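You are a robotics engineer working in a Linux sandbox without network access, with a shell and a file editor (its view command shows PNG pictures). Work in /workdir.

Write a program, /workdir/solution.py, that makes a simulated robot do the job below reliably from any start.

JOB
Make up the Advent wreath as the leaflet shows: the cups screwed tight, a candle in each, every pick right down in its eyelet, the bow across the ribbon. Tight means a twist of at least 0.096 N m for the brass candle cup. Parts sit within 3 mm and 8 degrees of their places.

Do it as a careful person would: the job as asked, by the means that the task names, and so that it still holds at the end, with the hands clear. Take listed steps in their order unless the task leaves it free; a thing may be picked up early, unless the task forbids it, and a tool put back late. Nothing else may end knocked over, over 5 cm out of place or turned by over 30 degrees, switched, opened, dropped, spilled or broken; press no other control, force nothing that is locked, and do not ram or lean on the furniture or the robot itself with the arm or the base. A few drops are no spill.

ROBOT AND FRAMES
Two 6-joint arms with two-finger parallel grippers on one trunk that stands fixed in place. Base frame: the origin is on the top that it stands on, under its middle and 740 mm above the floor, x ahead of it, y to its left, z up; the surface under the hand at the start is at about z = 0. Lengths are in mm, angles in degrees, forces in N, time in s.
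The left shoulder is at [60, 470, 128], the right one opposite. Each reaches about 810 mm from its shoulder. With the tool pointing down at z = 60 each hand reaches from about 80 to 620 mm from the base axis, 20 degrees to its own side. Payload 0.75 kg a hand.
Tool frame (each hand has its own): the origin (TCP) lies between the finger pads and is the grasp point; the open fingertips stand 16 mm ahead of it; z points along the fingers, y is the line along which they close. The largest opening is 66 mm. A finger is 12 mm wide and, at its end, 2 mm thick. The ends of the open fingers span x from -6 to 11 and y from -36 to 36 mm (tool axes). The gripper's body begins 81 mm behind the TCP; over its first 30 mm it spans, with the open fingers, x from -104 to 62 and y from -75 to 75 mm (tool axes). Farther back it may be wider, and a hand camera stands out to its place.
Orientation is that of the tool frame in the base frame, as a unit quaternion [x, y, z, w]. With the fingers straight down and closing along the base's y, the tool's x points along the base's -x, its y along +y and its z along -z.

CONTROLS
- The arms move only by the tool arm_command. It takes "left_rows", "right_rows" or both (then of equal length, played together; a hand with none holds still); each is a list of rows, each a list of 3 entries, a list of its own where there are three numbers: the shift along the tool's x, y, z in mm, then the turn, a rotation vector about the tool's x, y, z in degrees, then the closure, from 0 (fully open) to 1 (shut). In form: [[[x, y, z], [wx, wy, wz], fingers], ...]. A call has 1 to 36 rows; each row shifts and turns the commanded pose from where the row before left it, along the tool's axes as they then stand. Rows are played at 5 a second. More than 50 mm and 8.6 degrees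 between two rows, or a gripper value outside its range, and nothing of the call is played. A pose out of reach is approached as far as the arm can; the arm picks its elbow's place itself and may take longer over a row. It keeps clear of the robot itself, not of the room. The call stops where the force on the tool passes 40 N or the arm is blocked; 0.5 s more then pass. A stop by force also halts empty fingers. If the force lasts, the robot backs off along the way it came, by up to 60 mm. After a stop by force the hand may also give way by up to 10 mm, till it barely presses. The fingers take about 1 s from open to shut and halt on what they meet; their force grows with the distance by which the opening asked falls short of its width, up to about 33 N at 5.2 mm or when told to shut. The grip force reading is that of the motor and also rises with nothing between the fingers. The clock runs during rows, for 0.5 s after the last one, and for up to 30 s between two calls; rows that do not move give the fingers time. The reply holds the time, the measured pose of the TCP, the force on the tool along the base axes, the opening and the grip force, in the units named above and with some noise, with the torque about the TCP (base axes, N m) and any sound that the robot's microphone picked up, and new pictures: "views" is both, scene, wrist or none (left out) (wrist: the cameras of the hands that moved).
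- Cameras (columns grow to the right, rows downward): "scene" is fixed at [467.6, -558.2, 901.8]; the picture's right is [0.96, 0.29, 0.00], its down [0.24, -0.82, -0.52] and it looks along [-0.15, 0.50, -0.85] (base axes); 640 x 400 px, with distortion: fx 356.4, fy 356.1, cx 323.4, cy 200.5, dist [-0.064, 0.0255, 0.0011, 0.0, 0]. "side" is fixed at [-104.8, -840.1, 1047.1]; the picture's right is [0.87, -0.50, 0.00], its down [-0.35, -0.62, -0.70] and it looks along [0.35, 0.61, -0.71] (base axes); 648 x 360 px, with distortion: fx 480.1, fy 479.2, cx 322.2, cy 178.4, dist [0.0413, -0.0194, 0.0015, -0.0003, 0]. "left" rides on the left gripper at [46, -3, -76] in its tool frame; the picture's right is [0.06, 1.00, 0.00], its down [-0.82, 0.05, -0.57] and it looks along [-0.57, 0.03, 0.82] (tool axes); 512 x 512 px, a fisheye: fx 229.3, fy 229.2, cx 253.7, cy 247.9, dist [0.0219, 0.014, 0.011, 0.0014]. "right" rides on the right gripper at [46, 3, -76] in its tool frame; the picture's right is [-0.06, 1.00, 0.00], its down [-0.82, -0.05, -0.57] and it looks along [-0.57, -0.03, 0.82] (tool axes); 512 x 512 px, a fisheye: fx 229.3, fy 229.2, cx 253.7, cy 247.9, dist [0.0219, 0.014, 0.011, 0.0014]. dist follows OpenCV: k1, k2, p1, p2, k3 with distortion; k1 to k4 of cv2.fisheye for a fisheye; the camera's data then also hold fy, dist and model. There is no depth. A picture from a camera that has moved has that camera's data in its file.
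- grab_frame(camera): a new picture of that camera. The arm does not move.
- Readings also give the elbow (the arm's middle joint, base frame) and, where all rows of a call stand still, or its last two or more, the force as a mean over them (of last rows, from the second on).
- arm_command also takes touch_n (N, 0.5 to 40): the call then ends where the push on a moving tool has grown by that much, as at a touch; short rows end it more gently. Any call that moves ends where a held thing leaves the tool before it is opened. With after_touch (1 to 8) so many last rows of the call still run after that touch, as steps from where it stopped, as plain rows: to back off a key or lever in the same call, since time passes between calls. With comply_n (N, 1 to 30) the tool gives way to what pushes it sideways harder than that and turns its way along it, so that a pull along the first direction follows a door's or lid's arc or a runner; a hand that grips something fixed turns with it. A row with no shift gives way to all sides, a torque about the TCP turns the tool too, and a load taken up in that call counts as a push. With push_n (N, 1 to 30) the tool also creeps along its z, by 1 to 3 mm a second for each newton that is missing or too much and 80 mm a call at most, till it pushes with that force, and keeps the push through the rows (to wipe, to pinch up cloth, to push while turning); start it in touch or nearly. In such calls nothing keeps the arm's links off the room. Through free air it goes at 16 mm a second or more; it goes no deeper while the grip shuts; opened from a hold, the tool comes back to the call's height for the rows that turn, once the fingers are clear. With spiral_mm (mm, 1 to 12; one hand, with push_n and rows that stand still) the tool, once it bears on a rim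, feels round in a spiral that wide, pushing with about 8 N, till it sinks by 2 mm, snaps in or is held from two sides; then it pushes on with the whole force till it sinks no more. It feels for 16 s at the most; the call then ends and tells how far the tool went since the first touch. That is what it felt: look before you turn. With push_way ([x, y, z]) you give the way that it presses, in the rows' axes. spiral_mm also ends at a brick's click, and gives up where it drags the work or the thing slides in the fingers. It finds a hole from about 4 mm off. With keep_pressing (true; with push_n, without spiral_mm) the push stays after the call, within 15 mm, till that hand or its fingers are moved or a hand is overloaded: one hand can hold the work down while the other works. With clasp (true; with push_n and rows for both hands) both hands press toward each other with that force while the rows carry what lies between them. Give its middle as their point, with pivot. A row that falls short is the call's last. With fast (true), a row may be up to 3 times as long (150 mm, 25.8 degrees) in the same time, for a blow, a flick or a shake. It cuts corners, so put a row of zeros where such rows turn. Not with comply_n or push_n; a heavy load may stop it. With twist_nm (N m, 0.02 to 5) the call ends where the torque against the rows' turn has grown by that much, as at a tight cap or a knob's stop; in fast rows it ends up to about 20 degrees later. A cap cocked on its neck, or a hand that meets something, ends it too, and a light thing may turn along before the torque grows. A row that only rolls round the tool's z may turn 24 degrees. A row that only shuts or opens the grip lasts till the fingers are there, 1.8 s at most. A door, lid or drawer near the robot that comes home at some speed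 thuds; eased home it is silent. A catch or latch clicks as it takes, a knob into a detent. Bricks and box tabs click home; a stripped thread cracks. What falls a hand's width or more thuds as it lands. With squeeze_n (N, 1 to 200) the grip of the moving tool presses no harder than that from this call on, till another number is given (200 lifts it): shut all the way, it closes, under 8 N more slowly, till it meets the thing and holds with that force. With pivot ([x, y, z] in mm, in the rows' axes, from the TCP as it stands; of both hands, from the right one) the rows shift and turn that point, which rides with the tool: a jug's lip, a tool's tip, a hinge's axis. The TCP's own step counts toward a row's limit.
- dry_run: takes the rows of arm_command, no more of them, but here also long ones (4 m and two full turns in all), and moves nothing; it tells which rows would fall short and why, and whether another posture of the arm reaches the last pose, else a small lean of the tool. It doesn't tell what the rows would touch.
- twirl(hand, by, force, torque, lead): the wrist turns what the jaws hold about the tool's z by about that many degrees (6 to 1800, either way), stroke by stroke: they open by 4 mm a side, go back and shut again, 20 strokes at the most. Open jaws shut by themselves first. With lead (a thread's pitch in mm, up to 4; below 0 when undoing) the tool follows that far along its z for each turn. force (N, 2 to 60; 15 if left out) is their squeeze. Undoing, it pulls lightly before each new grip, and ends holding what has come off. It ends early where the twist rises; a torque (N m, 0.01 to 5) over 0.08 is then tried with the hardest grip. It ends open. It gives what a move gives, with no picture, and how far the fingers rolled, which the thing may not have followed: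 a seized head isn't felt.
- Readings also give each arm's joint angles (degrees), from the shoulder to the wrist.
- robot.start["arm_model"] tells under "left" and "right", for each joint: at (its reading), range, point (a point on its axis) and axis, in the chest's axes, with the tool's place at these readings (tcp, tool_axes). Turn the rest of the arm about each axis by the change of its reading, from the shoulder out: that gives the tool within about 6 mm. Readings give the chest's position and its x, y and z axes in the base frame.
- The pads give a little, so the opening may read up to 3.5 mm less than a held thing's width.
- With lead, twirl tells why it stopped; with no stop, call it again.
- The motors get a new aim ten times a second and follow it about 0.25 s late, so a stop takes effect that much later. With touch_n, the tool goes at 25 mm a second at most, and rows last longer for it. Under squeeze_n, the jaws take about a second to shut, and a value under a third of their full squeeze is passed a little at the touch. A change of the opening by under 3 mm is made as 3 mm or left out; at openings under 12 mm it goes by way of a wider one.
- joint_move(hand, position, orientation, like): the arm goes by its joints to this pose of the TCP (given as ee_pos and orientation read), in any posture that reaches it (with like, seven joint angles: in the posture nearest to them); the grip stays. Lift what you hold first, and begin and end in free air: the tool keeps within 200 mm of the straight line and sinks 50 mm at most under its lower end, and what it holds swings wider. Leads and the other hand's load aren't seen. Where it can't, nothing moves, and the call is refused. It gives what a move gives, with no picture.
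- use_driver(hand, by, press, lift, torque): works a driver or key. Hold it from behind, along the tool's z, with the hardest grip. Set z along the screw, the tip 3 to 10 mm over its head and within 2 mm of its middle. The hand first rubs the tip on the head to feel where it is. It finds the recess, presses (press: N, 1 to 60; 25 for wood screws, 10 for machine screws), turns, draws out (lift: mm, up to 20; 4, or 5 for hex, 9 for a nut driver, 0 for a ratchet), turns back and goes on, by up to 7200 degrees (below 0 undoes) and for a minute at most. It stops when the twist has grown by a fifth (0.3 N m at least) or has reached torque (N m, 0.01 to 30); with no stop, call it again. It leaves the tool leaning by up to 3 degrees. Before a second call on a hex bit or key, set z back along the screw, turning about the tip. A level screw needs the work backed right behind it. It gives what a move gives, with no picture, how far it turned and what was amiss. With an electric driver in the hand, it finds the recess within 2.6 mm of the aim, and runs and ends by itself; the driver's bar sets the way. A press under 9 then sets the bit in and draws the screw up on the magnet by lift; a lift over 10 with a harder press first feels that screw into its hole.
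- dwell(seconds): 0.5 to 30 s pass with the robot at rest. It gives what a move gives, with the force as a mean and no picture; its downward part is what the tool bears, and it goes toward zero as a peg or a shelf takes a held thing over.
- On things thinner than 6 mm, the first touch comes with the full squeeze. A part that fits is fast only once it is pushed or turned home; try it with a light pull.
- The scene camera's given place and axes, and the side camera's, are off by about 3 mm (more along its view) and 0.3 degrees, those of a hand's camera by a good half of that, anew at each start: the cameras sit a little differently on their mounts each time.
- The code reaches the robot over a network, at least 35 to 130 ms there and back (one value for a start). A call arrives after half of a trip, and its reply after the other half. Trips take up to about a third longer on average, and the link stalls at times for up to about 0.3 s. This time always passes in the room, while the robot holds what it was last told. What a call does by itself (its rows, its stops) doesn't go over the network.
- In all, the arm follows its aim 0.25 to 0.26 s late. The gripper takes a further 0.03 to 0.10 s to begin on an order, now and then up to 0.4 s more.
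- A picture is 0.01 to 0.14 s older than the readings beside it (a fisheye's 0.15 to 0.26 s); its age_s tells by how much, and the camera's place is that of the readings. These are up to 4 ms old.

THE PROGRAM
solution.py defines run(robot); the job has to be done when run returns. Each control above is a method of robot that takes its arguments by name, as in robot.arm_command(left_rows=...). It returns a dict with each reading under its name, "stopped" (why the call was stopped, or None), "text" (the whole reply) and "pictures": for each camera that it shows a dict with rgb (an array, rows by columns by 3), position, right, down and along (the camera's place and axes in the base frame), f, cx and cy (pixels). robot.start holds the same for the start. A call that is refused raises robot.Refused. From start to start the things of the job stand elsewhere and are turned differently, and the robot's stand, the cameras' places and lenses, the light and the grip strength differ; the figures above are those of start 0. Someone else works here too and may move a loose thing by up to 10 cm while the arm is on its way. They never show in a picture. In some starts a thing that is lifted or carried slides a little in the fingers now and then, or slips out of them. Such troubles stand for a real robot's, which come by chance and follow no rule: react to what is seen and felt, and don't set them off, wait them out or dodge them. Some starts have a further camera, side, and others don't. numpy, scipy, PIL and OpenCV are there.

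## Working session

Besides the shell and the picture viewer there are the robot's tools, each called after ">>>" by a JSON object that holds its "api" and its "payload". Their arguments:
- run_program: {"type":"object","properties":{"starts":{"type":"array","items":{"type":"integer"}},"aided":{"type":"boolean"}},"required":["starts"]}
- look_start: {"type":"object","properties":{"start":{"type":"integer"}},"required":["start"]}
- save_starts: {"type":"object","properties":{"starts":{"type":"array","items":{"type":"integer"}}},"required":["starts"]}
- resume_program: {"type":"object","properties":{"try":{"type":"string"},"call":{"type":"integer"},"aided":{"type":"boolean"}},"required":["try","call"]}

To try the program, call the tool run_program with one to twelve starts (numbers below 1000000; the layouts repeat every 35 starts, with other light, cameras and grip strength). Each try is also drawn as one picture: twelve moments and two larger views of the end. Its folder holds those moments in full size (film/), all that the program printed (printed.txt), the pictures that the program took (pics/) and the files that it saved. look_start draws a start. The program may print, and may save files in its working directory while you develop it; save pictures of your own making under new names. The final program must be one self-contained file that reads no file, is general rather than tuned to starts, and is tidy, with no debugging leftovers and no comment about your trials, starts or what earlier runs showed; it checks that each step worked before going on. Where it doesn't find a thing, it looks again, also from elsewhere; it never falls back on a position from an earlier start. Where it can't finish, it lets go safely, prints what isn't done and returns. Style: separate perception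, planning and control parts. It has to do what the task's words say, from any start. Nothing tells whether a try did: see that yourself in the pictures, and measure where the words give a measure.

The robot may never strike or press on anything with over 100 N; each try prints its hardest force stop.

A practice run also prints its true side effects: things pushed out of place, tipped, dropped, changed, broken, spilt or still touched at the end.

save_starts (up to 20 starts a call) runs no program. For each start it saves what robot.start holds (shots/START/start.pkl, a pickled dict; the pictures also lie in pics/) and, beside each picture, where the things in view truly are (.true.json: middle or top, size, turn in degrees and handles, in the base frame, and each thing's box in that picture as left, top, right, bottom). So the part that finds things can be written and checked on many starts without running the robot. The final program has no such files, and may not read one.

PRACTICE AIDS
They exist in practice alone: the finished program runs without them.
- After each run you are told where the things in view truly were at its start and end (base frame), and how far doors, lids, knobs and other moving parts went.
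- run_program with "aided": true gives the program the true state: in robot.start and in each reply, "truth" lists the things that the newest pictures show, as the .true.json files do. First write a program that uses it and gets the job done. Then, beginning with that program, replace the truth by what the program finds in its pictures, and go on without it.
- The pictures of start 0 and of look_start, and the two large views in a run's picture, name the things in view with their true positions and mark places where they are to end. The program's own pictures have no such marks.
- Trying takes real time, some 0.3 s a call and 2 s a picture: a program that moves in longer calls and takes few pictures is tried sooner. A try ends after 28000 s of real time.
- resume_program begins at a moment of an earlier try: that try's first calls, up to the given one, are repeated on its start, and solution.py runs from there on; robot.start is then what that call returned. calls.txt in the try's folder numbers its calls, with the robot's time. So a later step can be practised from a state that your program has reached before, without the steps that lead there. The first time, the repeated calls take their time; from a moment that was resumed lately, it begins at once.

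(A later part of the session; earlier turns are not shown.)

```bash
cd /workdir && cat src/p00*.py src/p10*.py src/p20*.py
```

```text
"""Make up the Advent wreath: cups, pine cones, gold baubles, red baubles, bow, candles.

Lengths are in mm, angles in radians, poses are 4 x 4 matrices in the base frame.
"""
import copy
import functools
import heapq
import itertools

import cv2
import numpy as np
from scipy.optimize import least_squares
from scipy.spatial.distance import cdist
from scipy.spatial.transform import Rotation

# ======================================================================================
# Geometry
# ======================================================================================

DEG = np.pi / 180
X, Y, UP = np.eye(3)


def unit(v):
    v = np.asarray(v, float)
    return v / np.maximum(np.linalg.norm(v, axis=-1, keepdims=True), 1e-9)


def cross(a, b):
    return np.array([a[1] * b[2] - a[2] * b[1], a[2] * b[0] - a[0] * b[2], a[0] * b[1] - a[1] * b[0]])


def norm(v):
    return float(np.linalg.norm(v))


def wrap(angle):
    return (angle + np.pi) % (2 * np.pi) - np.pi


def between(a, b):
    """Angle between two directions."""
    return float(np.arccos(np.clip(unit(a) @ unit(b), -1, 1)))


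def level(angle):
    """Horizontal direction of that bearing."""
    return np.array([np.cos(angle), np.sin(angle), 0.0])


def bearing(v):
    return float(np.arctan2(v[1], v[0]))


def turn(vector):
    """Rotation matrix of a rotation vector."""
    return cv2.Rodrigues(np.asarray(vector, float))[0]


def turn_vector(rotation):
    return Rotation.from_matrix(rotation).as_rotvec()


def swing(a, b):
    """Shortest rotation that takes direction a to direction b."""
    axis = cross(a, b)
    return turn(unit(axis if norm(axis) > 1e-9 else cross(a, (0.6, 0.64, 0.48))) * between(a, b))


def frame(position, rotation=None):
    pose = np.eye(4)
    pose[:3, 3] = position
    if rotation is not None:
        pose[:3, :3] = rotation
    return pose


def axes(z, x):
    """Rotation with that z axis and its x axis nearest to the given one."""
    z = unit(z)
    y = unit(cross(z, x))
    return np.column_stack([cross(y, z), y, z])


def inverse(pose):
    return frame(-pose[:3, :3].T @ pose[:3, 3], pose[:3, :3].T)


def place(pose, points):
    return np.asarray(points, float) @ pose[:3, :3].T + pose[:3, 3]


def shifted(pose, shift):
    return frame(pose[:3, 3] + shift, pose[:3, :3])


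def backed(pose, distance):
    """The pose drawn back along its own z axis."""
    return shifted(pose, -distance * pose[:3, 2])


def nudged(pose, step):
    """The pose shifted by step[:3] and turned about its own origin by step[3:], in base axes."""
    return frame(pose[:3, 3] + step[:3], turn(step[3:]) @ pose[:3, :3])


def difference(start, end):
    return np.r_[end[:3, 3] - start[:3, 3], turn_vector(end[:3, :3] @ start[:3, :3].T)]


class Lens:
    """Projection of a fisheye camera."""

    def __init__(self, picture):
        self.focal = np.array([picture["f"], picture["fy"]])
        self.centre = np.array([picture["cx"], picture["cy"]])
        self.k = np.array(picture["dist"], float)

    def _stretch(self, angle):
        a2 = angle * angle
        return 1 + a2 * (self.k[0] + a2 * (self.k[1] + a2 * (self.k[2] + a2 * self.k[3])))

    def pixels(self, points):
        radius = np.hypot(points[..., 0], points[..., 1]) + 1e-9
        angle = np.arctan2(radius, points[..., 2])
        return points[..., :2] * (angle * self._stretch(angle) / radius)[..., None] * self.focal + self.centre

    def rays(self, pixels):
        flat = (np.asarray(pixels, float) - self.centre) / self.focal
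        radius = np.linalg.norm(flat, axis=-1) + 1e-9
        angle = radius
        for _ in range(10):
            angle = radius / self._stretch(angle)
        return np.concatenate([flat * (np.sin(angle) / radius)[..., None], np.cos(angle)[..., None]], -1)


class Kinematics:
    """One arm's chain of six joints, with the errors of its encoders and of its camera's mount."""

    JOINTS = [0, 1, 3, 4, 5, 6]
    # Joint offsets, sag of four joints for each N m of weight, camera shift, camera turn.
    ERROR_SPREAD = np.r_[np.array([1.5, 1.5, 1.5, 3, 3, 3, 0.06, 0.15, 0.5, 0.5]) * DEG, [2.0] * 3, [0.2 * DEG] * 3]

    def __init__(self, start, name):
        model = start["arm_model"][name]
        chest = frame(start["chest position"])
        self.home = np.radians(model["at"])[self.JOINTS]
        self.limits = np.radians(model["range"])[self.JOINTS]
        self.points = place(chest, model["point"])[self.JOINTS]
        self.axes = unit(model["axis"])[self.JOINTS]
        self.tool = chest @ frame(model["tcp"], Rotation.from_matrix(np.transpose(model["tool_axes"])).as_matrix())
        self.shoulder = self.points[1]
        picture = start["pictures"][name]
        view = np.column_stack([picture["right"], picture["down"], picture["along"]])
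        self.nominal_mount = inverse(self.tool) @ frame(picture["position"], Rotation.from_matrix(view).as_matrix())
        self.lens = Lens(picture)
        self.errors = np.zeros(len(self.ERROR_SPREAD))

    def chain(self, q):
        """Tool pose, joint axes and joint points at the joint angles q."""
        rotation, shift = np.eye(3), np.zeros(3)
        joint_axes, joint_points = np.empty((6, 3)), np.empty((6, 3))
        for j, angle in enumerate(q - self.home):
            joint_axes[j], joint_points[j] = rotation @ self.axes[j], rotation @ self.points[j] + shift
            rotation = rotation @ turn(self.axes[j] * angle)
            shift = joint_points[j] - rotation @ self.points[j]
        return frame(shift, rotation) @ self.tool, joint_axes, joint_points

    def forward(self, q):
        return self.chain(q)[0]

    def jacobian(self, q):
        tool, joint_axes, joint_points = self.chain(q)
        return np.vstack([np.cross(joint_axes, tool[:3, 3] - joint_points).T, joint_axes.T])

    def weight_torques(self, q):
        tool, joint_axes, points = self.chain(q)
        hand = 0.55 * points[4] + 0.45 * tool[:3, 3] - 15 * tool[:3, 0]
        links = ((1, 0.8, (points[1] + points[2]) / 2), (3, 0.7, (points[2] + points[4]) / 2), (5, 0.75, hand))
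        torques = np.zeros(6)
        for last, mass, centre in links:
            lever = centre - points[:last + 1]
            axis = joint_axes[:last + 1]
            torques[:last + 1] -= 9.81e-3 * mass * (axis[:, 0] * lever[:, 1] - axis[:, 1] * lever[:, 0])
        return torques

    def joint_errors(self, torques, errors=None):
        errors = self.errors if errors is None else errors
        return errors[:6] + np.r_[0, errors[6:10], 0] * torques

    def mount(self, errors=None):
        errors = self.errors if errors is None else errors
        return nudged(self.nominal_mount, errors[10:16])

    def solve(self, pose, near=None):
        """Joint angles, elbow up, that give the pose; None if it is out of reach or range."""
        upper, fore = self.points[2] - self.shoulder, self.points[4] - self.points[2]
        reach = place(pose @ inverse(self.tool), self.points[4]) - self.shoulder
        a, b, d = norm(upper), norm(fore), norm(reach)
        if not abs(a - b) + 1 < d < a + b - 1:
            return None
        outward = level(bearing(upper + fore))
        rise = np.arctan2(reach[2], np.hypot(*reach[:2]))
        lift = [rise + np.arccos((a * a + d * d - b * b) / (2 * a * d)) - np.arctan2(upper[2], upper @ outward),
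                rise - np.arccos((b * b + d * d - a * a) / (2 * b * d)) - np.arctan2(fore[2], fore @ outward)]
        raising = np.sign(self.axes[1:3] @ cross(outward, UP))
        arm = np.array([wrap(bearing(reach) - bearing(outward)) * np.sign(self.axes[0, 2]),
                        lift[0] * raising[0], (lift[1] - lift[0]) * raising[1]])
        carried = turn(self.axes[0] * arm[0]) @ turn(self.axes[1] * arm[1]) @ turn(self.axes[2] * arm[2])
        roll, pitch, spin = self.axes[3:]
        bend = np.arctan2(cross(roll, spin) @ pitch, roll @ spin)
        basis = np.column_stack([roll, pitch, cross(roll, pitch)])
        m = basis.T @ carried.T @ pose[:3, :3] @ self.tool[:3, :3].T @ turn(pitch * bend) @ basis
        side = 1 if m[2, 0] < 0 else -1  # of the wrist's two postures, the one with less roll in the forearm
        if near is not None and abs(near[4]) > 15 * DEG and abs(m[1, 0]) > 0.25:
            side = np.sign(bend * near[4])
        wrist = np.array([np.arctan2(side * m[1, 0], -side * m[2, 0]), side * np.arccos(np.clip(m[0, 0], -1, 1)) - bend,
                          np.arctan2(side * m[0, 1], side * m[0, 2])])
        q = wrap(self.home + np.r_[arm, wrist])
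        if near is not None:
            q = near + wrap(q - near)
        return q if np.all((q > self.limits[:, 0]) & (q < self.limits[:, 1])) else None

    def margin(self, q):
        """Smallest distance of a joint from its limits, from a straight elbow or from a straight wrist."""
        return min(np.min(q - self.limits[:, 0]), np.min(self.limits[:, 1] - q), q[2] - 22 * DEG, abs(q[4]) - 12 * DEG)



# ======================================================================================
# What the leaflet and the parts look like
# ======================================================================================

MAT_Z = 12.0
RACK_Z = 32.0
RING_Z = 45.0
RING_RADIUS = 95.0
# Bearings from the ribbon: four discs with a stud each, then seven eyelets.
SEAT_ANGLES = np.array([45, 135, 225, 315, 0, 75, 105, 165, 195, 255, 285]) * DEG
STUDS = (0, 1, 2, 3)
RIBBON_EYELET = 4


def seat_points(ring):
    """The seats' middles for a ring given as x, y and the ribbon's bearing."""
    angles = SEAT_ANGLES + ring[2]
    return np.column_stack([ring[0] + RING_RADIUS * np.cos(angles), ring[1] + RING_RADIUS * np.sin(angles),
                            np.full(len(angles), RING_Z)])


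def lathe(*profile):
    """Corners of a round body, from pairs of radius and height."""
    return np.array([radius * level(k * np.pi / 12) + z * UP for radius, z in profile for k in range(24)])


def box(x, y, z):
    return np.array(list(itertools.product(x, y, z)), float)


def bow_loops():
    """The strips of the bow's two loops."""
    course = [(5, 3.5, 25.5), (17, 8, 21), (26, 11.5, 18.5), (32, 12.7, 21), (34, 13, 27)]
    course += [(x, y, 54 - z) for x, y, z in course[-2::-1]]
    return [np.array([(side * x, edge * y, z) for x, y, z in pair for edge in (1, -1)], float)
            for pair in itertools.pairwise(course) for side in (1, -1)]


class Kind:
    """A kind of part as convex pieces. Its origin is the middle of its body, its z axis points up."""

    def __init__(self, name, colour, middle, body, stem=(), trim=(), round_body=True):
        self.name, self.colour, self.round = name, colour, round_body
        self.tip = np.array([0.0, 0.0, -middle])
        pieces = [*body, *trim, *stem]
        paints = [(255, 0)] * len(body) + [(0, 0)] * len(trim) + [(0, 255)] * len(stem)
        self.corners = np.concatenate(pieces) + self.tip
        ends = np.cumsum([0] + [len(piece) for piece in pieces])
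        self.pieces = [(slice(a, b), paint) for (a, b), paint in zip(itertools.pairwise(ends), paints)]
        self.has_stem = len(stem) > 0
        self.size = float(np.linalg.norm(self.corners, axis=1).max())


STEM = [lathe((2.4, 0), (3, 1), (3, 19))]
BALL = lathe(*[(15.05 * np.sin(a), 36 - 15.05 * np.cos(a)) for a in np.arange(0.5, 12) * np.pi / 12])
CAP = lathe((5.5, 18), (5.5, 22))
CUP = Kind("cup", "gold", 16, [lathe((12, 0), (12, 2.5), (7, 3.5)), lathe((7, 3), (7, 8)), lathe((8, 8), (21, 12), (21, 13.3)),
                               lathe((12.7, 11), (12.7, 30)), lathe((12.7, 29), (14, 31), (14, 32))])
CONE = Kind("pine cone", "brown", 38, [lathe((6, 18), (13, 25), (15, 33), (14, 42), (9.5, 53), (3, 61))], STEM)
GOLD_BAUBLE = Kind("gold bauble", "gold", 36, [BALL, CAP], STEM)
RED_BAUBLE = Kind("red bauble", "red", 36, [BALL], STEM, trim=[CAP])
BOW = Kind("bow", "red", 27, [np.r_[box((-6, 6), (-5, 5), (18, 36)), box((-6, 6), (-7.5, 7.5), (20.5, 33.5))], *bow_loops()],
           STEM, round_body=False)
CANDLE = Kind("candle", "red", 50, [lathe(*[(11, z) for z in range(0, 89, 22)], (3, 96))])
KINDS = [CUP, CONE, GOLD_BAUBLE, RED_BAUBLE, BOW, CANDLE]
# The leaflet's steps in their order, with the seats that each fills.
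STEPS = {CUP: STUDS, CONE: (6, 9), GOLD_BAUBLE: (7, 8), RED_BAUBLE: (5, 10), BOW: (RIBBON_EYELET,), CANDLE: STUDS}
# The height of a seat's rim, and how far the tip sinks below it.
SEAT_RIM = {CUP: 51.0, CONE: 44.0, GOLD_BAUBLE: 44.0, RED_BAUBLE: 44.0, BOW: 44.0, CANDLE: 76.0}
SEAT_DEPTH = {CUP: 7.0, CONE: 18.0, GOLD_BAUBLE: 18.0, RED_BAUBLE: 18.0, BOW: 18.0, CANDLE: 20.0}

# A finger and its foot as convex bodies in the tool frame, with y counted from half the opening.
FINGER = [np.array([(8.2, 0, 16), (8.2, 2.4, 16), (-2, 0, 16), (-24, 6, -58), (22, 19, -42)]),
          np.array([(27, 5, -47), (28, 27, -47), (30, 28, -64), (24, 32, -70), (-24, 6, -58), (-24, 30, -75)])]
```

```bash
cd /workdir && cat src/p60*.py src/p70*.py
```

```text
# ======================================================================================
# Control
# ======================================================================================

class Trouble(Exception):
    """A step did not work."""


class Hand:
    """Moves one arm through true poses, making up for its encoder errors and its joints' friction.

    A joint only follows once its command leads by the width of a dead band. That width and the
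    command's bias are tracked for each joint and are added to every row.
    """

    OPEN = 66.0
    STIFFNESS = np.array([43.0, 290.0, 300.0, 10.0, 37.0, 10.4])  # N m per radian
    DEAD_BAND = np.array([0.31, 0.26, 0.53, 0.13, 0.13, 0.3]) * DEG
    LEAST_STEP = np.array([0.05, 0.05, 0.06, 0.15, 0.1, 0.3]) * DEG
    DEAD_BAND_PER_LOAD = np.array([0, 0.07, 0, 0, 0, 0]) * DEG

    def __init__(self, robot, name):
        self.robot, self.name = robot, name
        self.kin = Kinematics(robot.start, name)
        self.closure = 0.0
        self.held = None
        side = np.sign(self.kin.shoulder[1])
        self.rest_posture = self.kin.solve(frame((290, 380 * side, 230), axes(-UP, (-1, 0.4 * side, 0))))
        self.read(robot.start)
        self.lead = np.column_stack([np.zeros(6), self.DEAD_BAND])
        self.lead_spread = np.tile(np.diag([0.3 * DEG, 0.06 * DEG]) ** 2, (6, 1, 1))
        self.lose_aim()

    def read(self, reply):
        angles = np.radians(reply[self.name + "_joint angles"])[Kinematics.JOINTS]
        gap = np.array(reply[self.name + "_ee_pos"]) - self.kin.forward(angles)[:3, 3]
        angles[:3] += np.clip(np.linalg.lstsq(self.kin.jacobian(angles)[:3, :3], gap, rcond=0.05)[0], -0.05 * DEG, 0.05 * DEG)
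        self.reading = angles
        self.torques = self.kin.weight_torques(angles)
        self.opening = reply[self.name + "_opening"]
        self.force = np.array(reply.get(self.name + "_mean force", reply[self.name + "_force"]))
        along = Rotation.from_quat(reply[self.name + "_orientation"]).apply(UP)
        self.twist = abs(float(along @ reply[self.name + "_ft_torque"]))
        self.reply = reply

    @property
    def q(self):
        return self.reading + self.kin.joint_errors(self.torques)

    @property
    def pose(self):
        return self.kin.forward(self.q)

    @property
    def balls(self):
        return hand_balls(self.opening, self.held)

    @property
    def load(self):
        """The held part in the base frame."""
        return Part(self.held.kind, self.pose @ self.held.pose)

    def _rows(self, aims):
        """Rows that lead the commanded pose through these joint angles."""
        rows, last, before = [], self.kin.forward(self.aim), self.aim
        for aim in aims:
            whole = difference(last, self.kin.forward(aim))
            parts = int(max(norm(whole[:3]) / 46, norm(whole[3:]) / (8.2 * DEG))) + 1
            for k in range(1, parts + 1):
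                angles = before + (aim - before) * k / parts
                pose = self.kin.forward(angles)
                step = inverse(last) @ pose
                rows.append((angles, [step[:3, 3].tolist(), (turn_vector(step[:3, :3]) / DEG).tolist(), self.closure]))
                last = pose
            before = aim
        return rows

    def command(self, aims, **options):
        """Play the aims."""
        rows = self._rows(aims)
        for first in range(0, len(rows), 36):
            batch = rows[first:first + 36]
            self.read(self.robot.arm_command(**{self.name + "_rows": [row for _, row in batch]}, **options))
            self.aim = batch[-1][0]
            if self.reply["stopped"]:
                self.lose_aim()
                raise Trouble(f"the {self.name} arm stopped: {self.reply['stopped']}")

    def lose_aim(self):
        """Take up the command again from the readings, after a call that has changed it."""
        self.aim = self.reading - self.torques / self.STIFFNESS
        self.heading = np.zeros(6)
        self.lead[:, 0] = 0
        self.lead_spread[:, 0, :] = self.lead_spread[:, :, 0] = 0
        self.lead_spread[:, 0, 0] = (0.5 * DEG) ** 2

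    def renew_aim(self):
        """In free air: set the command to a known pose where the hand is."""
        self.lose_aim()
        self._joint_move(self.aim)

    def _joint_move(self, aim):
        pose = self.kin.forward(aim)
        self.read(self.robot.joint_move(hand=self.name, position=pose[:3, 3].tolist(), like=np.insert(aim / DEG, 2, 0).tolist(),
                                        orientation=Rotation.from_matrix(pose[:3, :3]).as_quat().tolist()))
        self.aim = aim
        if self.reply["stopped"]:
            self.lose_aim()
            raise Trouble(f"the {self.name} arm stopped: {self.reply['stopped']}")

    def _lead(self, torques):
        """How far the command must lead the joints, under their weight and in their present heading."""
        width = self.lead[:, 1] + self.DEAD_BAND_PER_LOAD * np.abs(torques)
        return self.lead[:, 0] - torques / self.STIFFNESS + self.heading * width

    def aims(self, path, push=0.0):
        """Commands that lead through a list of true joint angles, bearing down with the push in N."""
        aims, last = [], self.reading
        self.heading = np.sign(np.linalg.solve(self.kin.jacobian(last), (0, 0, -push, 0, 0, 0))) * (0, 1, 1, 0, 1, 0)
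        for q in path:
            torques = self.kin.weight_torques(q)
            target = q - self.kin.joint_errors(torques)
            moving = np.abs(target - last) > self.LEAST_STEP
            self.heading, last = np.where(moving, np.sign(target - last), self.heading), np.where(moving, target, last)
            aims.append(last + self._lead(torques) + self._give(q, push))
        return aims

    def _give(self, q, push):
        """How far the joints give when the hand bears down with that force."""
        return -push * self.kin.jacobian(q)[2] / 1000 / self.STIFFNESS if push else 0

    def follow(self, path, free=True, rest=1):
        """Go through a list of true joint angles. In free air the leads are measured."""
        start, aims = self.reading, self.aims(path)
        self.command(aims + aims[-1:] * rest)
        if free:
            self._learn(start)

    def shift(self, shift, step=8.0, free=True):
        self.follow(self.line(shifted(self.pose, shift), step), free)

    def go(self, postures):
        """Go from posture to posture, straight in joint space. Rows cannot lead through a straight wrist."""
        path, last = [], self.q
        for posture in postures:
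            if last[4] * posture[4] < 0 or min(abs(last[4]), abs(posture[4])) < 10 * DEG:
                if path:
                    self.follow(path, free=False, rest=0)
                torques = self.kin.weight_torques(posture)
                self.heading, path = np.sign(posture - last), []
                self._joint_move(posture - self.kin.joint_errors(torques) + self._lead(torques))
            else:
                path += self.arc(last, posture)
            last = posture
        self.follow(path or [last], rest=2)

    def _learn(self, start):
        travel = min(norm(self.reading - start), 1.0)
        surprises = self.aim - self.reading - self._lead(self.torques)
        for j, surprise in enumerate(surprises):
            spread = self.lead_spread[j]
            spread += np.diag([0.12 * DEG, 0.004 * DEG]) ** 2 + np.diag([0.15 * DEG, 0.02 * DEG]) ** 2 * travel
            h = np.array([1.0, self.heading[j]])
            if abs(self.reading[j] - start[j]) > 0.07 * DEG and self.heading[j] or surprise * self.heading[j] > 0:
                gain = spread @ h / (h @ spread @ h + (0.05 * DEG) ** 2)
                self.lead[j] += gain * surprise
                self.lead[j, 1] = np.clip(self.lead[j, 1], 0.5 * self.DEAD_BAND[j], 2 * self.DEAD_BAND[j])
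                spread -= np.outer(gain, h @ spread)

    def posture(self, pose, near=None):
        q = self.kin.solve(pose, near)
        if q is None:
            raise Trouble(f"the {self.name} arm cannot reach that far")
        return q

    def through(self, poses):
        """Joint angles for tool poses that follow closely on the present one."""
        path = [self.q]
        for pose in poses:
            path.append(self.posture(pose, path[-1]))
        return path[1:]

    def line(self, goal, step=25.0):
        """Joint angles along a straight line to the goal."""
        start = self.pose
        whole = difference(start, goal)
        count = int(max(norm(whole[:3]) / step, norm(whole[3:]) / (7 * DEG))) + 1
        return self.through([nudged(start, whole * k / count) for k in range(1, count + 1)])

    def arc(self, start, goal, step=35.0):
        """Joint angles along a straight line in joint space."""
        length = sum(norm(a[:3, 3] - b[:3, 3]) for a, b in itertools.pairwise(
            [self.kin.forward(start + (goal - start) * k / 4) for k in range(5)]))
        count = int(max(length / step, np.abs(goal - start).max() / (7 * DEG))) + 1
        return [start + (goal - start) * k / count for k in range(1, count + 1)]

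    def touch_down(self, goal, point, beyond):
        """Lower a point of the tool frame through its place at the goal, till it meets something or is that far beyond.

        In these short shifts each joint keeps turning one way, so that its friction stays as it is.
        Returns where the point passed that place or ended above it, and its height at the end.
        """
        aim = place(goal, point)
        outward = level(bearing(aim - self.kin.shoulder))
        ways = np.array([outward, cross(UP, outward), UP])
        for start in ((0, 8, 24), (0, 3.5, 15)):
            self.follow(self.line(shifted(goal, start @ ways), 4))
        gaps, lag = [ways @ (place(self.pose, point) - aim)], 0.0
        while gaps[-1][2] > -beyond and lag < 2.6:
            out, aside, height = gaps[-1]
            drop = 2.5 if abs(height) < 7 else 4.0
            mending = (np.clip(-0.7 * out, -0.3 * drop, 0.3 * drop), min(-0.7 * aside, 0)) if height > -1 else (0, 0)
            self.command([self.aim + np.linalg.solve(self.kin.jacobian(self.aim), np.r_[(*mending, -drop) @ ways, 0, 0, 0])])
            gaps.append(ways @ (place(self.pose, point) - aim))
            lag = (0.8 if height < 9 else 0.4) * lag * (len(gaps) > 3) + (gaps[-1][2] - height + drop) * (len(gaps) > 2)
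        passed = min(gaps, key=lambda gap: abs(gap[2] - 1))
        log('     down', *gaps[2:])  # dev
        return aim + passed @ ways, aim[2] + gaps[-1][2]

    def press(self, force):
        """Bear down harder by that force, on what the hand has touched down on."""
        self.command([self.aim + self._give(self.q, force * k / 3) for k in (1, 2, 3, 3)])

    def look(self):
        """Stand still and return the hand camera's picture."""
        self.command([self.aim], views="wrist")
        return self.reply["pictures"][self.name]

    def grip(self, opening, rows=1, **options):
        self.closure = float(np.clip(1 - opening / self.OPEN, 0, 1))
        self.command([self.aim] * rows, **options)
        return self.opening

    def let_go(self, opening):
        """Take the strain off the joints, then open."""
        self.follow([self.q], free=False)
        self.held = None
        self.grip(opening, rows=2)


class Cell:
    """The two hands and what their cameras have shown of the ring and the parts."""

    def __init__(self, robot):
        self.robot = robot
        self.hands = [Hand(robot, "left"), Hand(robot, "right")]
        self.balance = {hand.name: white_balance(robot.start["pictures"][hand.name]["rgb"]) for hand in self.hands}
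        self.ring = self.room = None
        self.sightings = []
        self.surveys = 0
        self.loose = []
        self.mounted = []  # pairs of kind and seat

    def other(self, hand):
        return self.hands[hand is self.hands[0]]

    def nearest_hands(self, point):
        return sorted(self.hands, key=lambda hand: norm(point - hand.kin.shoulder))

    def view(self, hand, picture=None):
        picture = picture or hand.look()
        view = View(hand.kin, picture, hand.reading, hand.opening, self.balance[hand.name])
        if hand.held:
            view.hide(hand.load)
        keep(view)  # dev
        return view

    # ---- moving about ----

    def rim(self, kind, seat):
        return np.r_[seat_points(self.ring)[seat, :2], SEAT_RIM[kind]]

    def facing(self):
        """Bearing of the bow's long axis."""
        return self.ring[2] + np.pi / 2

    def seated(self, kind, seat):
        """The part as it stands when it is right down in its seat."""
        return Part(kind, frame(self.rim(kind, seat) - UP * SEAT_DEPTH[kind] - kind.tip, turn(UP * self.facing())))

    def planner(self, hand, without=None):
        """A planner for the hand that keeps clear of all parts but a loose one or those on a seat."""
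        parts = [part for part in self.loose if part is not without]
        self.room.furnish(self.ring, parts + [self.seated(kind, seat) for kind, seat in self.mounted if seat != without])
        return Planner(self.room, hand, self.other(hand))

    def travel(self, hand, posture):
        hand.go(self.planner(hand).route(posture))

    def park(self, hand):
        if np.abs(hand.q - hand.rest_posture).max() > 5 * DEG:
            self.travel(hand, hand.rest_posture)

    # ---- the ring ----

    def _sight_ring(self, view, turns):
        score, ring, scale = match_ring(view, self.ring, [], 54, turns, np.arange(0.85, 1.16, 0.03))
        found = measure_seats(view, ring, [], scale) if score > 1.8 else {}
        if len(found) < 3:
            return
        self.ring[2] = self.ring[2] if self.sightings else ring[2]
        self.sightings.append((view, found))
        self.ring, _ = calibrate(self.sightings, self.ring)
        self.sightings[-1] = (view, measure_seats(view, self.ring, []) or found)

    def calibrate(self):
        """Find the ring, and the arms' errors from looks at it in several postures."""
        views = [self.view(hand, self.robot.start["pictures"][hand.name]) for hand in self.hands]
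        self.ring = np.r_[find_ring_middle(views), 0.0]
        for hand, view in zip(self.hands, views):
            hand.renew_aim()
            self._sight_ring(view, (np.arange(-12, 13, 2) if self.sightings else np.arange(0, 360, 2)) * DEG)
        self.hands[0].go([self.hands[0].rest_posture])
        for hand in self.hands[::-1]:
            outward = level(bearing(self.ring[:2] - hand.kin.shoulder[:2]))
            far = norm(self.ring[:2] - hand.kin.shoulder[:2])
            for back, z, pitch, lean, roll in ((10, 170, 0, 0, 0), (50, 125, 0, 0, 70), (10, 120, 35, 0, 0),
                                               (50, 125, 0, 0, -70), (40, 130, 10, 25, 0), (40, 130, 10, -25, 0)):
                spot = hand.kin.shoulder + outward * min(far - back, 545 + 200 * np.sin(pitch * DEG))
                rotation = turn(outward * lean * DEG) @ turn(cross(outward, UP) * pitch * DEG) @ axes(-UP, -outward)
                hand.go([hand.posture(frame((*spot[:2], z), rotation @ turn(UP * roll * DEG)))])
                self._sight_ring(self.view(hand), np.arange(-8, 9, 2) * DEG)
            hand.go([hand.rest_posture])
        self.ring, misfit = calibrate(self.sightings, self.ring)
        log('misfit', misfit, self.ring)  # dev
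        self.room = Room(self.ring, [hand.kin.shoulder for hand in self.hands])

    def overlook(self, hand, outward, radius):
        """A view from straight above a place that far from the hand's shoulder."""
        spot = hand.kin.shoulder + outward * radius
        self.travel(hand, hand.posture(frame((*spot[:2], 215 + 50 * bool(hand.held)), axes(-UP, -outward))))
        return self.view(hand)

    def locate_ring(self, hand):
        """Find the ring anew, wherever it has got to."""
        self.park(self.other(hand))
        for radius in (450, 380):
            view = self.overlook(hand, level(bearing(self.ring[:2] - hand.kin.shoulder[:2])), radius)
            middle = find_ring_middle([view])
            if middle is not None:
                score, ring, _ = match_ring(view, np.r_[middle, self.ring[2]], self.mounted, 18, np.arange(-180, 180, 2) * DEG)
                log('locate ring', score, ring, 'was', self.ring)  # dev
                if score > 1.5:
                    self.ring = ring
                    return
        raise Trouble("the ring is not to be seen")

    def sight_seat(self, view, kind, seat):
        """The rim of a seat as this view shows it, or None."""
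        if kind is CANDLE:
            cup = self.sight_cup(view, seat, 0.0)
            return cup and cup.tip + UP * (SEAT_RIM[CANDLE] - SEAT_RIM[CUP] + SEAT_DEPTH[CUP])
        _, ring, _ = match_ring(view, self.ring, self.mounted, 12, np.arange(-4, 5, 2) * DEG)
        for guess in (self.ring, ring):
            found = measure_seats(view, guess, self.mounted)
            if seat in found:
                self.ring, rise = fit_ring(view, found, guess)
                log('   seat', seat, list(found), view.on_plane(found[seat], RING_Z + rise), 'ring', self.ring / (1, 1, DEG))  # dev
                return view.on_plane(found[seat], RING_Z + rise) + UP * (SEAT_RIM[kind] - RING_Z)
        log('   seat not found', list(found))  # dev
        return None

    def sight_cup(self, view, seat, rise):
        """The cup that stands that much above its seat as this view shows it, or None. The ring's place follows it."""
        guess = shifted(self.seated(CUP, seat).pose, rise * UP)
        cup = measure(CUP, [view], guess, np.r_[10, 10, 0.4, np.full(3, 0.3 * DEG)], RING_Z + rise + 5)
        show(view, cup, 'cup')  # dev
        if cup.quality < 0.55:
            return None
        found = {**measure_seats(view, self.ring, self.mounted), seat: view.project(np.r_[cup.middle[:2], RING_Z])}
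        self.ring, _ = fit_ring(view, found, self.ring)
        return cup

    # ---- the parts ----

    def survey(self):
        """Look over the table, each time from somewhere else, and note the loose parts."""
        views = []
        for hand in self.hands:
            self.park(self.other(hand))
            side = np.sign(hand.kin.shoulder[1])
            for radius, angle in ((250, -15), (370, -15), (490, -15), (490, -45), (490, -70), (370, -62), (250, -62)):
                outward = level(side * (angle + 9 * (self.surveys % 3)) * DEG)
                views.append(self.overlook(hand, outward, radius - 25 * (self.surveys % 2)))
        self.surveys += 1
        self.room.map_ground(views)
        self.loose = []
        for colour in ("red", "gold", "brown"):
            for spot in coloured_spots(views, colour, Room.MIDDLE, 560):
                near = views_of(views, spot, 3)
                if len(near) > 1 and self._is_new(spot):
                    part = identify(near, spot, colour)
                    if part and self._is_new(part.middle):
                        self.loose.append(part)
        log('survey', *[f'{p.kind.name[:4]} {p.middle.round()} T{p.tilt / DEG:.0f} q{p.quality:.2f};' for p in self.loose])  # dev

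    def _is_new(self, point):
        """Whether something seen there is neither a known part nor belongs to the ring or the room."""
        for part in self.loose + [self.seated(kind, seat) for kind, seat in self.mounted]:
            if np.linalg.norm(place(part.pose, part.kind.corners) - point, axis=1).min() < 17:
                return False
        on_ring = abs(norm(point[:2] - self.ring[:2]) - RING_RADIUS) < 34 and point[2] < RING_Z + 5
        return not on_ring and self.room.fixed[self.room.cells(point)] == 0

    def look_round(self, point):
        """Views of a point from near by and from several sides."""
        hand = self.nearest_hands(point)[0]
        self.park(self.other(hand))
        hand.grip(Hand.OPEN)
        postures, views = self.planner(hand).viewpoints(point, 3), []
        while postures:
            postures.sort(key=lambda q: -norm(q - hand.q))
            self.travel(hand, postures.pop())
            views.append(self.view(hand))
        return views

    def examine(self, part):
        """Look closely at a loose part; returns what it turns out to be, or None."""
        views, colour = self.look_round(part.middle), part.kind.colour
        self.loose.remove(part)
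        there = len(views) > 1 and coloured_spots(views, colour, part.middle, 28)
        found = there and (identify(views, part.middle, colour) or identify(views, there[0], colour))
        if not found or not self._is_new(found.middle):
            log('examine: nothing')  # dev
            return None
        standing = found.tilt < 3 * DEG
        found = measure(found.kind, views, found.pose, UPRIGHT if standing else ANY_WAY, floor_of(found))
        for view in views:  # dev
            show(view, found, 'examine')  # dev
        tr(self, views[0], found.kind, found.middle)  # dev
        self.loose.append(found)
        return found

    def _surplus(self, kind):
        """How many more parts of that kind seem to be there than the wreath takes."""
        return sum(part.kind is kind for part in self.loose) + sum(other is kind for other, _ in self.mounted) - len(STEPS[kind])

    def find(self, kind):
        """A loose part of that kind, seen from near by."""
        for round_number in range(4):
            if round_number:
                self.survey()
            for part in sorted(self.loose, key=lambda part: (part.kind is not kind, norm(part.middle[:2] - self.ring[:2]))):
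                mistaken = part.kind.colour == kind.colour and (self._surplus(part.kind) > 0 or round_number > 1)
                if part.kind is kind or mistaken and not (part.kind is CANDLE and part.tilt < 5 * DEG):
                    found = self.examine(part)
                    if found and found.kind is kind:
                        return found
                    if not found and not round_number and self._surplus(kind) < 0:
                        break
        raise Trouble(f"no {kind.name} is to be seen")

    def is_seated(self, hand, kind, seat, rise=0.0):
        """Whether the part that the hand has just left stands in its seat. In doubt it is looked at from several sides."""
        due = shifted(self.seated(kind, seat).pose, rise * UP)
        for closely in (False, True):
            views = self.look_round(due[:3, 3]) if closely else [self.view(hand)]
            part = measure(kind, views, due, np.r_[4, 4, 4, np.full(3, 4 * DEG)], SEAT_RIM[kind] + 2)
            gap, ray = part.middle - due[:3, 3], unit(due[:3, 3] - views[0].pose[:3, 3])
            gap -= 0 if closely else 0.65 * ray * (gap @ ray)
            askew = 0 if kind.round else abs(wrap(2 * (bearing(part.pose[:3, 0]) - self.facing()))) / 2
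            show(views[0], part, 'done')  # dev
            log('   seated?', part.middle - due[:3, 3], gap, 'askew %.0f' % (askew / DEG))  # dev
            tr(self, views[0], kind, due[:3, 3])  # dev
            if part.quality > 0.4 and norm(gap) < 3 + closely and part.tilt < 8 * DEG and askew < 6 * DEG:
                return True
        return False
```

```bash
cd /workdir && cat src/p80*.py
```

```text
# ======================================================================================
# The job
# ======================================================================================

SQUEEZE = 25  # N
TIGHT = 0.15  # N m beyond the twist of a cup that turns freely
THREAD_LENGTH = 4.0
THREAD_PITCH = 1.0


class Job:
    """The steps of the leaflet."""

    def __init__(self, robot):
        self.cell = Cell(robot)
        self.to_do = [(kind, seat) for kind, seats in STEPS.items() for seat in seats]

    # ---- getting a part into a hand ----

    def take(self, hand, part, grasp, doubt):
        """Close in on a part whose place is known within that doubt, and grip it."""
        cell, kind = self.cell, part.kind
        hand.grip(grasp.opening)
        cell.travel(hand, hand.posture(backed(part.pose @ grasp.tool, 45)))
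        view = cell.view(hand)
        seen = measure(kind, [view], part.pose, np.r_[np.full(3, doubt), np.full(3, 0.4 * doubt * DEG)], floor_of(part))
        show(view, seen, 'hover')  # dev
        if seen.quality < 0.4:
            raise Trouble(f"the {kind.name} is not where it was")
        ray = unit(part.middle - view.pose[:3, 3])
        pose = shifted(seen.pose, 2 / doubt * 0.8 * ray * ((part.middle - seen.middle) @ ray))
        tool = pose @ grasp.tool
        hand.follow(hand.line(backed(tool, 27), 10))
        hand.follow(hand.line(backed(tool, 10), 6))
        hand.follow(hand.line(tool, 4))
        log('   at', difference(tool, hand.pose)[:3])  # dev
        pose = inverse(hand.pose) @ pose
        self.close(hand, grasp, kind)
        pose[1, 3] = 0
        hand.held = Part(kind, pose)

    def close(self, hand, grasp, kind):
        width = hand.grip(0, rows=3, squeeze_n=SQUEEZE)
        state(hand, 'closed')  # dev
        if not max(grasp.width - 6, 1.5) < width < grasp.width + 4:
            raise Trouble(f"the {kind.name} is not between the fingers")

    def pick_up(self, kind, seat):
        """Find a part and lift it; returns the hand that holds it."""
        cell = self.cell
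        part = cell.find(kind)
        options = [(*cell.planner(hand, part).best_grasp(part, cell.rim(kind, seat), cell.facing()), hand) for hand in cell.hands]
        _, grasp, hand = min(options, key=lambda option: option[0])
        if grasp is None:
            raise Trouble(f"neither hand can get at the {kind.name}")
        log('grasp', hand.name, 'cost %.1f' % _, grasp.family[0], grasp.family[1] / DEG)  # dev
        cell.park(cell.other(hand))
        self.take(hand, part, grasp, 2)
        cell.loose.remove(part)
        hand.shift(22 * UP, 4, free=False)
        hand.shift(18 * UP)
        return hand

    def look_at_load(self, hand, tool):
        """Measure how the part lies in the fingers, somewhere near that tool pose; returns the view."""
        self.cell.travel(hand, self.cell.planner(hand).plain_background(tool))
        view = self.cell.view(hand)
        held = measure_held(view, hand.held)
        log('   held moved', difference(hand.held.pose, held.pose) / np.r_[1, 1, 1, DEG, DEG, DEG], 'tip', held.tip, 'op', hand.opening)  # dev
        show(view.of_load(held.kind), held, 'held')  # dev
        if held.quality < 0.35:
            raise Trouble(f"the {held.kind.name} is not seen in the hand")
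        hand.held = held
        view.hide(hand.load)
        return view

    def hand_over(self, giver, seat):
        """Pass the held part to the other hand; returns that hand."""
        cell, taker, kind = self.cell, self.cell.other(giver), giver.held.kind
        self.look_at_load(giver, giver.pose)
        grasp, posture = cell.planner(taker).taking_over(cell.planner(giver), cell.rim(kind, seat), cell.facing())
        if grasp is None:
            raise Trouble(f"the {kind.name} cannot be passed on as it is held")
        log('handover to', taker.name, grasp.family[0], grasp.family[1] / DEG, giver.kin.forward(posture)[:3, 3], posture / DEG)  # dev
        cell.travel(giver, posture)
        self.take(taker, giver.load, grasp, 5)
        giver.let_go(giver.opening + 14)
        giver.shift(-45 * giver.pose[:3, 2])
        cell.park(giver)
        return taker

    # ---- putting it in its seat ----

    def seating(self, hand, seat):
        """The tool's pose with the held part's tip at the seat's rim; None if the hand cannot get it there."""
        cell, kind = self.cell, hand.held.kind
        _, pose = cell.planner(hand, seat).seating(hand.held, cell.rim(kind, seat), cell.facing())
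        return None if pose is None else pose @ inverse(hand.held.pose)

    def sight(self, hand, seat, tool, view):
        """Look past the load at the seat; returns its rim."""
        cell, kind = self.cell, hand.held.kind
        radius, below = {CUP: (18, 6), CANDLE: (24, 12)}.get(kind, (11, 0))
        expected = cell.rim(kind, seat)
        for _ in range(2):
            rim = cell.rim(kind, seat)
            lookouts = cell.planner(hand).lookouts(shifted(tool, rim - expected), view, rim - below * UP + radius * SPOKES)
            for posture in list(itertools.islice(lookouts, 3)):
                cell.travel(hand, posture)
                view = cell.view(hand)
                rim = cell.sight_seat(view, kind, seat)
                if rim is not None:
                    show(view, hand.load, 'above', rim)  # dev
                    return rim
            cell.locate_ring(hand)
        raise Trouble(f"the seat for the {kind.name} is not to be seen")

    def feel_in(self, hand, tool, touches):
        """Touch down gently round that tool pose till the tip enters the seat; returns whether it has."""
        kind, tip = hand.held.kind, hand.held.tip
        rim, opening, misses = place(tool, tip), hand.opening, []
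        ray = rim - (tool @ hand.kin.mount())[:3, 3]
        # A cup sinks only a little onto its stud, so the stud's top is felt first.
        for touch in range(-(kind is CUP), touches):
            offset = next_touch(misses, ray) if touch >= 0 else 5.5 * cross(UP, level(bearing(ray)))
            passed, height = hand.touch_down(shifted(tool, offset), tip, SEAT_DEPTH[kind] + 6)
            miss = np.r_[passed[:2], height] - rim
            log('   poke', touch, np.array([level(bearing(ray)), cross(UP, level(bearing(ray))), UP]) @ miss, 'end', (hand.load.tip - passed)[:2], hand.force, hand.opening)  # dev
            view = self.cell.view(hand); show(view, hand.load, 'poke', rim); tr(self.cell, view, kind, rim)  # dev
            top = np.median([other[2] for other in misses] or [miss[2]])
            if miss[2] < (top - 1.7 if kind is CUP else -7):
                return True
            misses.append(miss)
            hand.shift(12 * UP, 4, free=False)
            if abs(hand.opening - opening) > 0.5 or miss[2] < top - 2.5:
                break
        return False

    def insert(self, hand, seat):
        """Put the held part into its seat, passing it to the other hand if need be; returns the hand that did."""
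        cell, kind = self.cell, hand.held.kind
        touches = 3
        for _ in range(7):
            tool = self.seating(hand, seat)
            if tool is not None:
                view = self.look_at_load(hand, tool)
                tool = self.seating(hand, seat)
            if tool is None:
                hand = self.hand_over(hand, seat)
                continue
            facing = cell.facing()
            rim = self.sight(hand, seat, tool, view)
            rotation = turn(UP * (0 if kind.round else cell.facing() - facing)) @ tool[:3, :3]
            if self.feel_in(hand, frame(rim - rotation @ hand.held.tip, rotation), touches):
                break
            touches += 4
        else:
            raise Trouble(f"the {kind.name} does not go into its seat")
        for force in () if kind is CUP else (2, 4, 5):
            hand.press(force)
            log('   press', force, hand.load.tip - rim, hand.force, hand.opening)  # dev
        view = self.cell.view(hand); show(view, hand.load, 'pushed', rim); tr(self.cell, view, kind, rim)  # dev
        hand.let_go(hand.opening + 16)
        hand.shift(-45 * hand.pose[:3, 2])
        return hand

    def mount(self, kind, seat):
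        cell = self.cell
        hand = self.insert(self.pick_up(kind, seat), seat)
        cell.mounted.append((kind, seat))
        if not cell.is_seated(hand, kind, seat, THREAD_LENGTH * (kind is CUP)):
            cell.mounted.pop()
            raise Trouble(f"the {kind.name} does not sit right")

    # ---- screwing a cup down ----

    def stroke(self, hand, grasps, twists):
        """Turn the gripped cup through these grasps, noting the twists; returns whether it has come tight."""
        cup = hand.pose @ inverse(grasps[0].tool)
        angles = np.arange(0, 10 * len(grasps) - 9, 5) * DEG
        aims = hand.aims(hand.through([cup @ frame(0, turn(-UP * angle)) @ grasps[0].tool for angle in angles]), push=3)
        hand.command(aims[:1] * 2)
        done, rise = 1, 0.0
        trace = []  # dev
        while done < len(aims) and rise < TIGHT:
            count = 1 if rise > TIGHT / 3 else 4
            hand.command(aims[done:done + count])
            done += count
            rise = hand.twist - min(np.median(twists), 0.08)
            twists.append(hand.twist)
            trace.append('%d:%.2f' % (5 * done - 5, hand.twist))  # dev
        log('   twist', *trace, hand.force, hand.opening)  # dev
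        return rise >= TIGHT

    def screw_down(self, seat):
        cell = self.cell
        plans = [(*cell.planner(hand, seat).strokes(cell.seated(CUP, seat)), hand) for hand in cell.hands]
        _, grasps, hand = max(plans, key=lambda plan: plan[0])
        if grasps is None:
            raise Trouble("neither hand can turn the cup")
        log('screw', hand.name, 'lean', round(grasps[0].family[1] / DEG), 'span', 10 * len(grasps) - 10)  # dev
        cell.park(cell.other(hand))
        hand.grip(SCREW_OPENING)
        cell.travel(hand, hand.posture(backed(cell.seated(CUP, seat).pose @ grasps[0].tool, 28)))
        twists, rise = [0.05], THREAD_LENGTH
        for _ in range(int(6 * 36 / (len(grasps) - 1))):
            view = cell.view(hand)
            cup = cell.sight_cup(view, seat, rise)
            tr(cell, view, CUP, cell.rim(CUP, seat))  # dev
            if cup is None:
                cell.mounted.remove((CUP, seat))
                raise Trouble("the cup has come off its stud")
            for _ in range(2):
                if norm(difference(hand.pose, cup.pose @ grasps[0].tool)[:3]) > 1.2:
                    hand.follow(hand.line(cup.pose @ grasps[0].tool, 5))
            self.close(hand, grasps[0], CUP)
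            tight = self.stroke(hand, grasps, twists)
            hand.let_go(SCREW_OPENING)
            if tight:
                hand.shift(-25 * hand.pose[:3, 2])
                view = cell.view(hand); cell.sight_cup(view, seat, 0); tr(cell, view, CUP, cell.rim(CUP, seat))  # dev
                return
            rise = max(rise - THREAD_PITCH * (len(grasps) - 1) / 36, 0.5)
            hand.follow(hand.through([cup.pose @ grasp.tool for grasp in grasps[::-1]]))
        raise Trouble("the cup does not come tight")

    # ---- the whole ----

    def put_down(self, hand):
        """Leave whatever the hand holds on a free spot, and open."""
        hand.renew_aim()
        if hand.held and hand.grip(0, rows=4) > 1.5:
            tool = self.cell.planner(hand).free_spot()
            self.cell.travel(hand, hand.posture(shifted(tool, 30 * UP)))
            hand.touch_down(tool, np.zeros(3), 15)
            self.cell.loose.append(hand.load)
        hand.let_go(hand.opening + 16)

    def recover(self):
        """Empty the hands and find the ring and the parts anew."""
        for hand in sorted(self.cell.hands, key=lambda hand: bool(hand.held)):
            self.put_down(hand)
            self.cell.park(hand)
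            hand.grip(Hand.OPEN)
        self.cell.locate_ring(self.cell.hands[0])
        self.cell.survey()

    def do_step(self, kind, seat):
        for attempt in range(5):
            try:
                if attempt:
                    self.recover()
                if (kind, seat) not in self.cell.mounted:
                    self.mount(kind, seat)
                if kind is CUP:
                    self.screw_down(seat)
                return
            except Trouble as trouble:
                print(f"Setback: {trouble}.")
                log('TROUBLE', trouble)  # dev
        raise Trouble(f"the {kind.name} could not be fitted")
```

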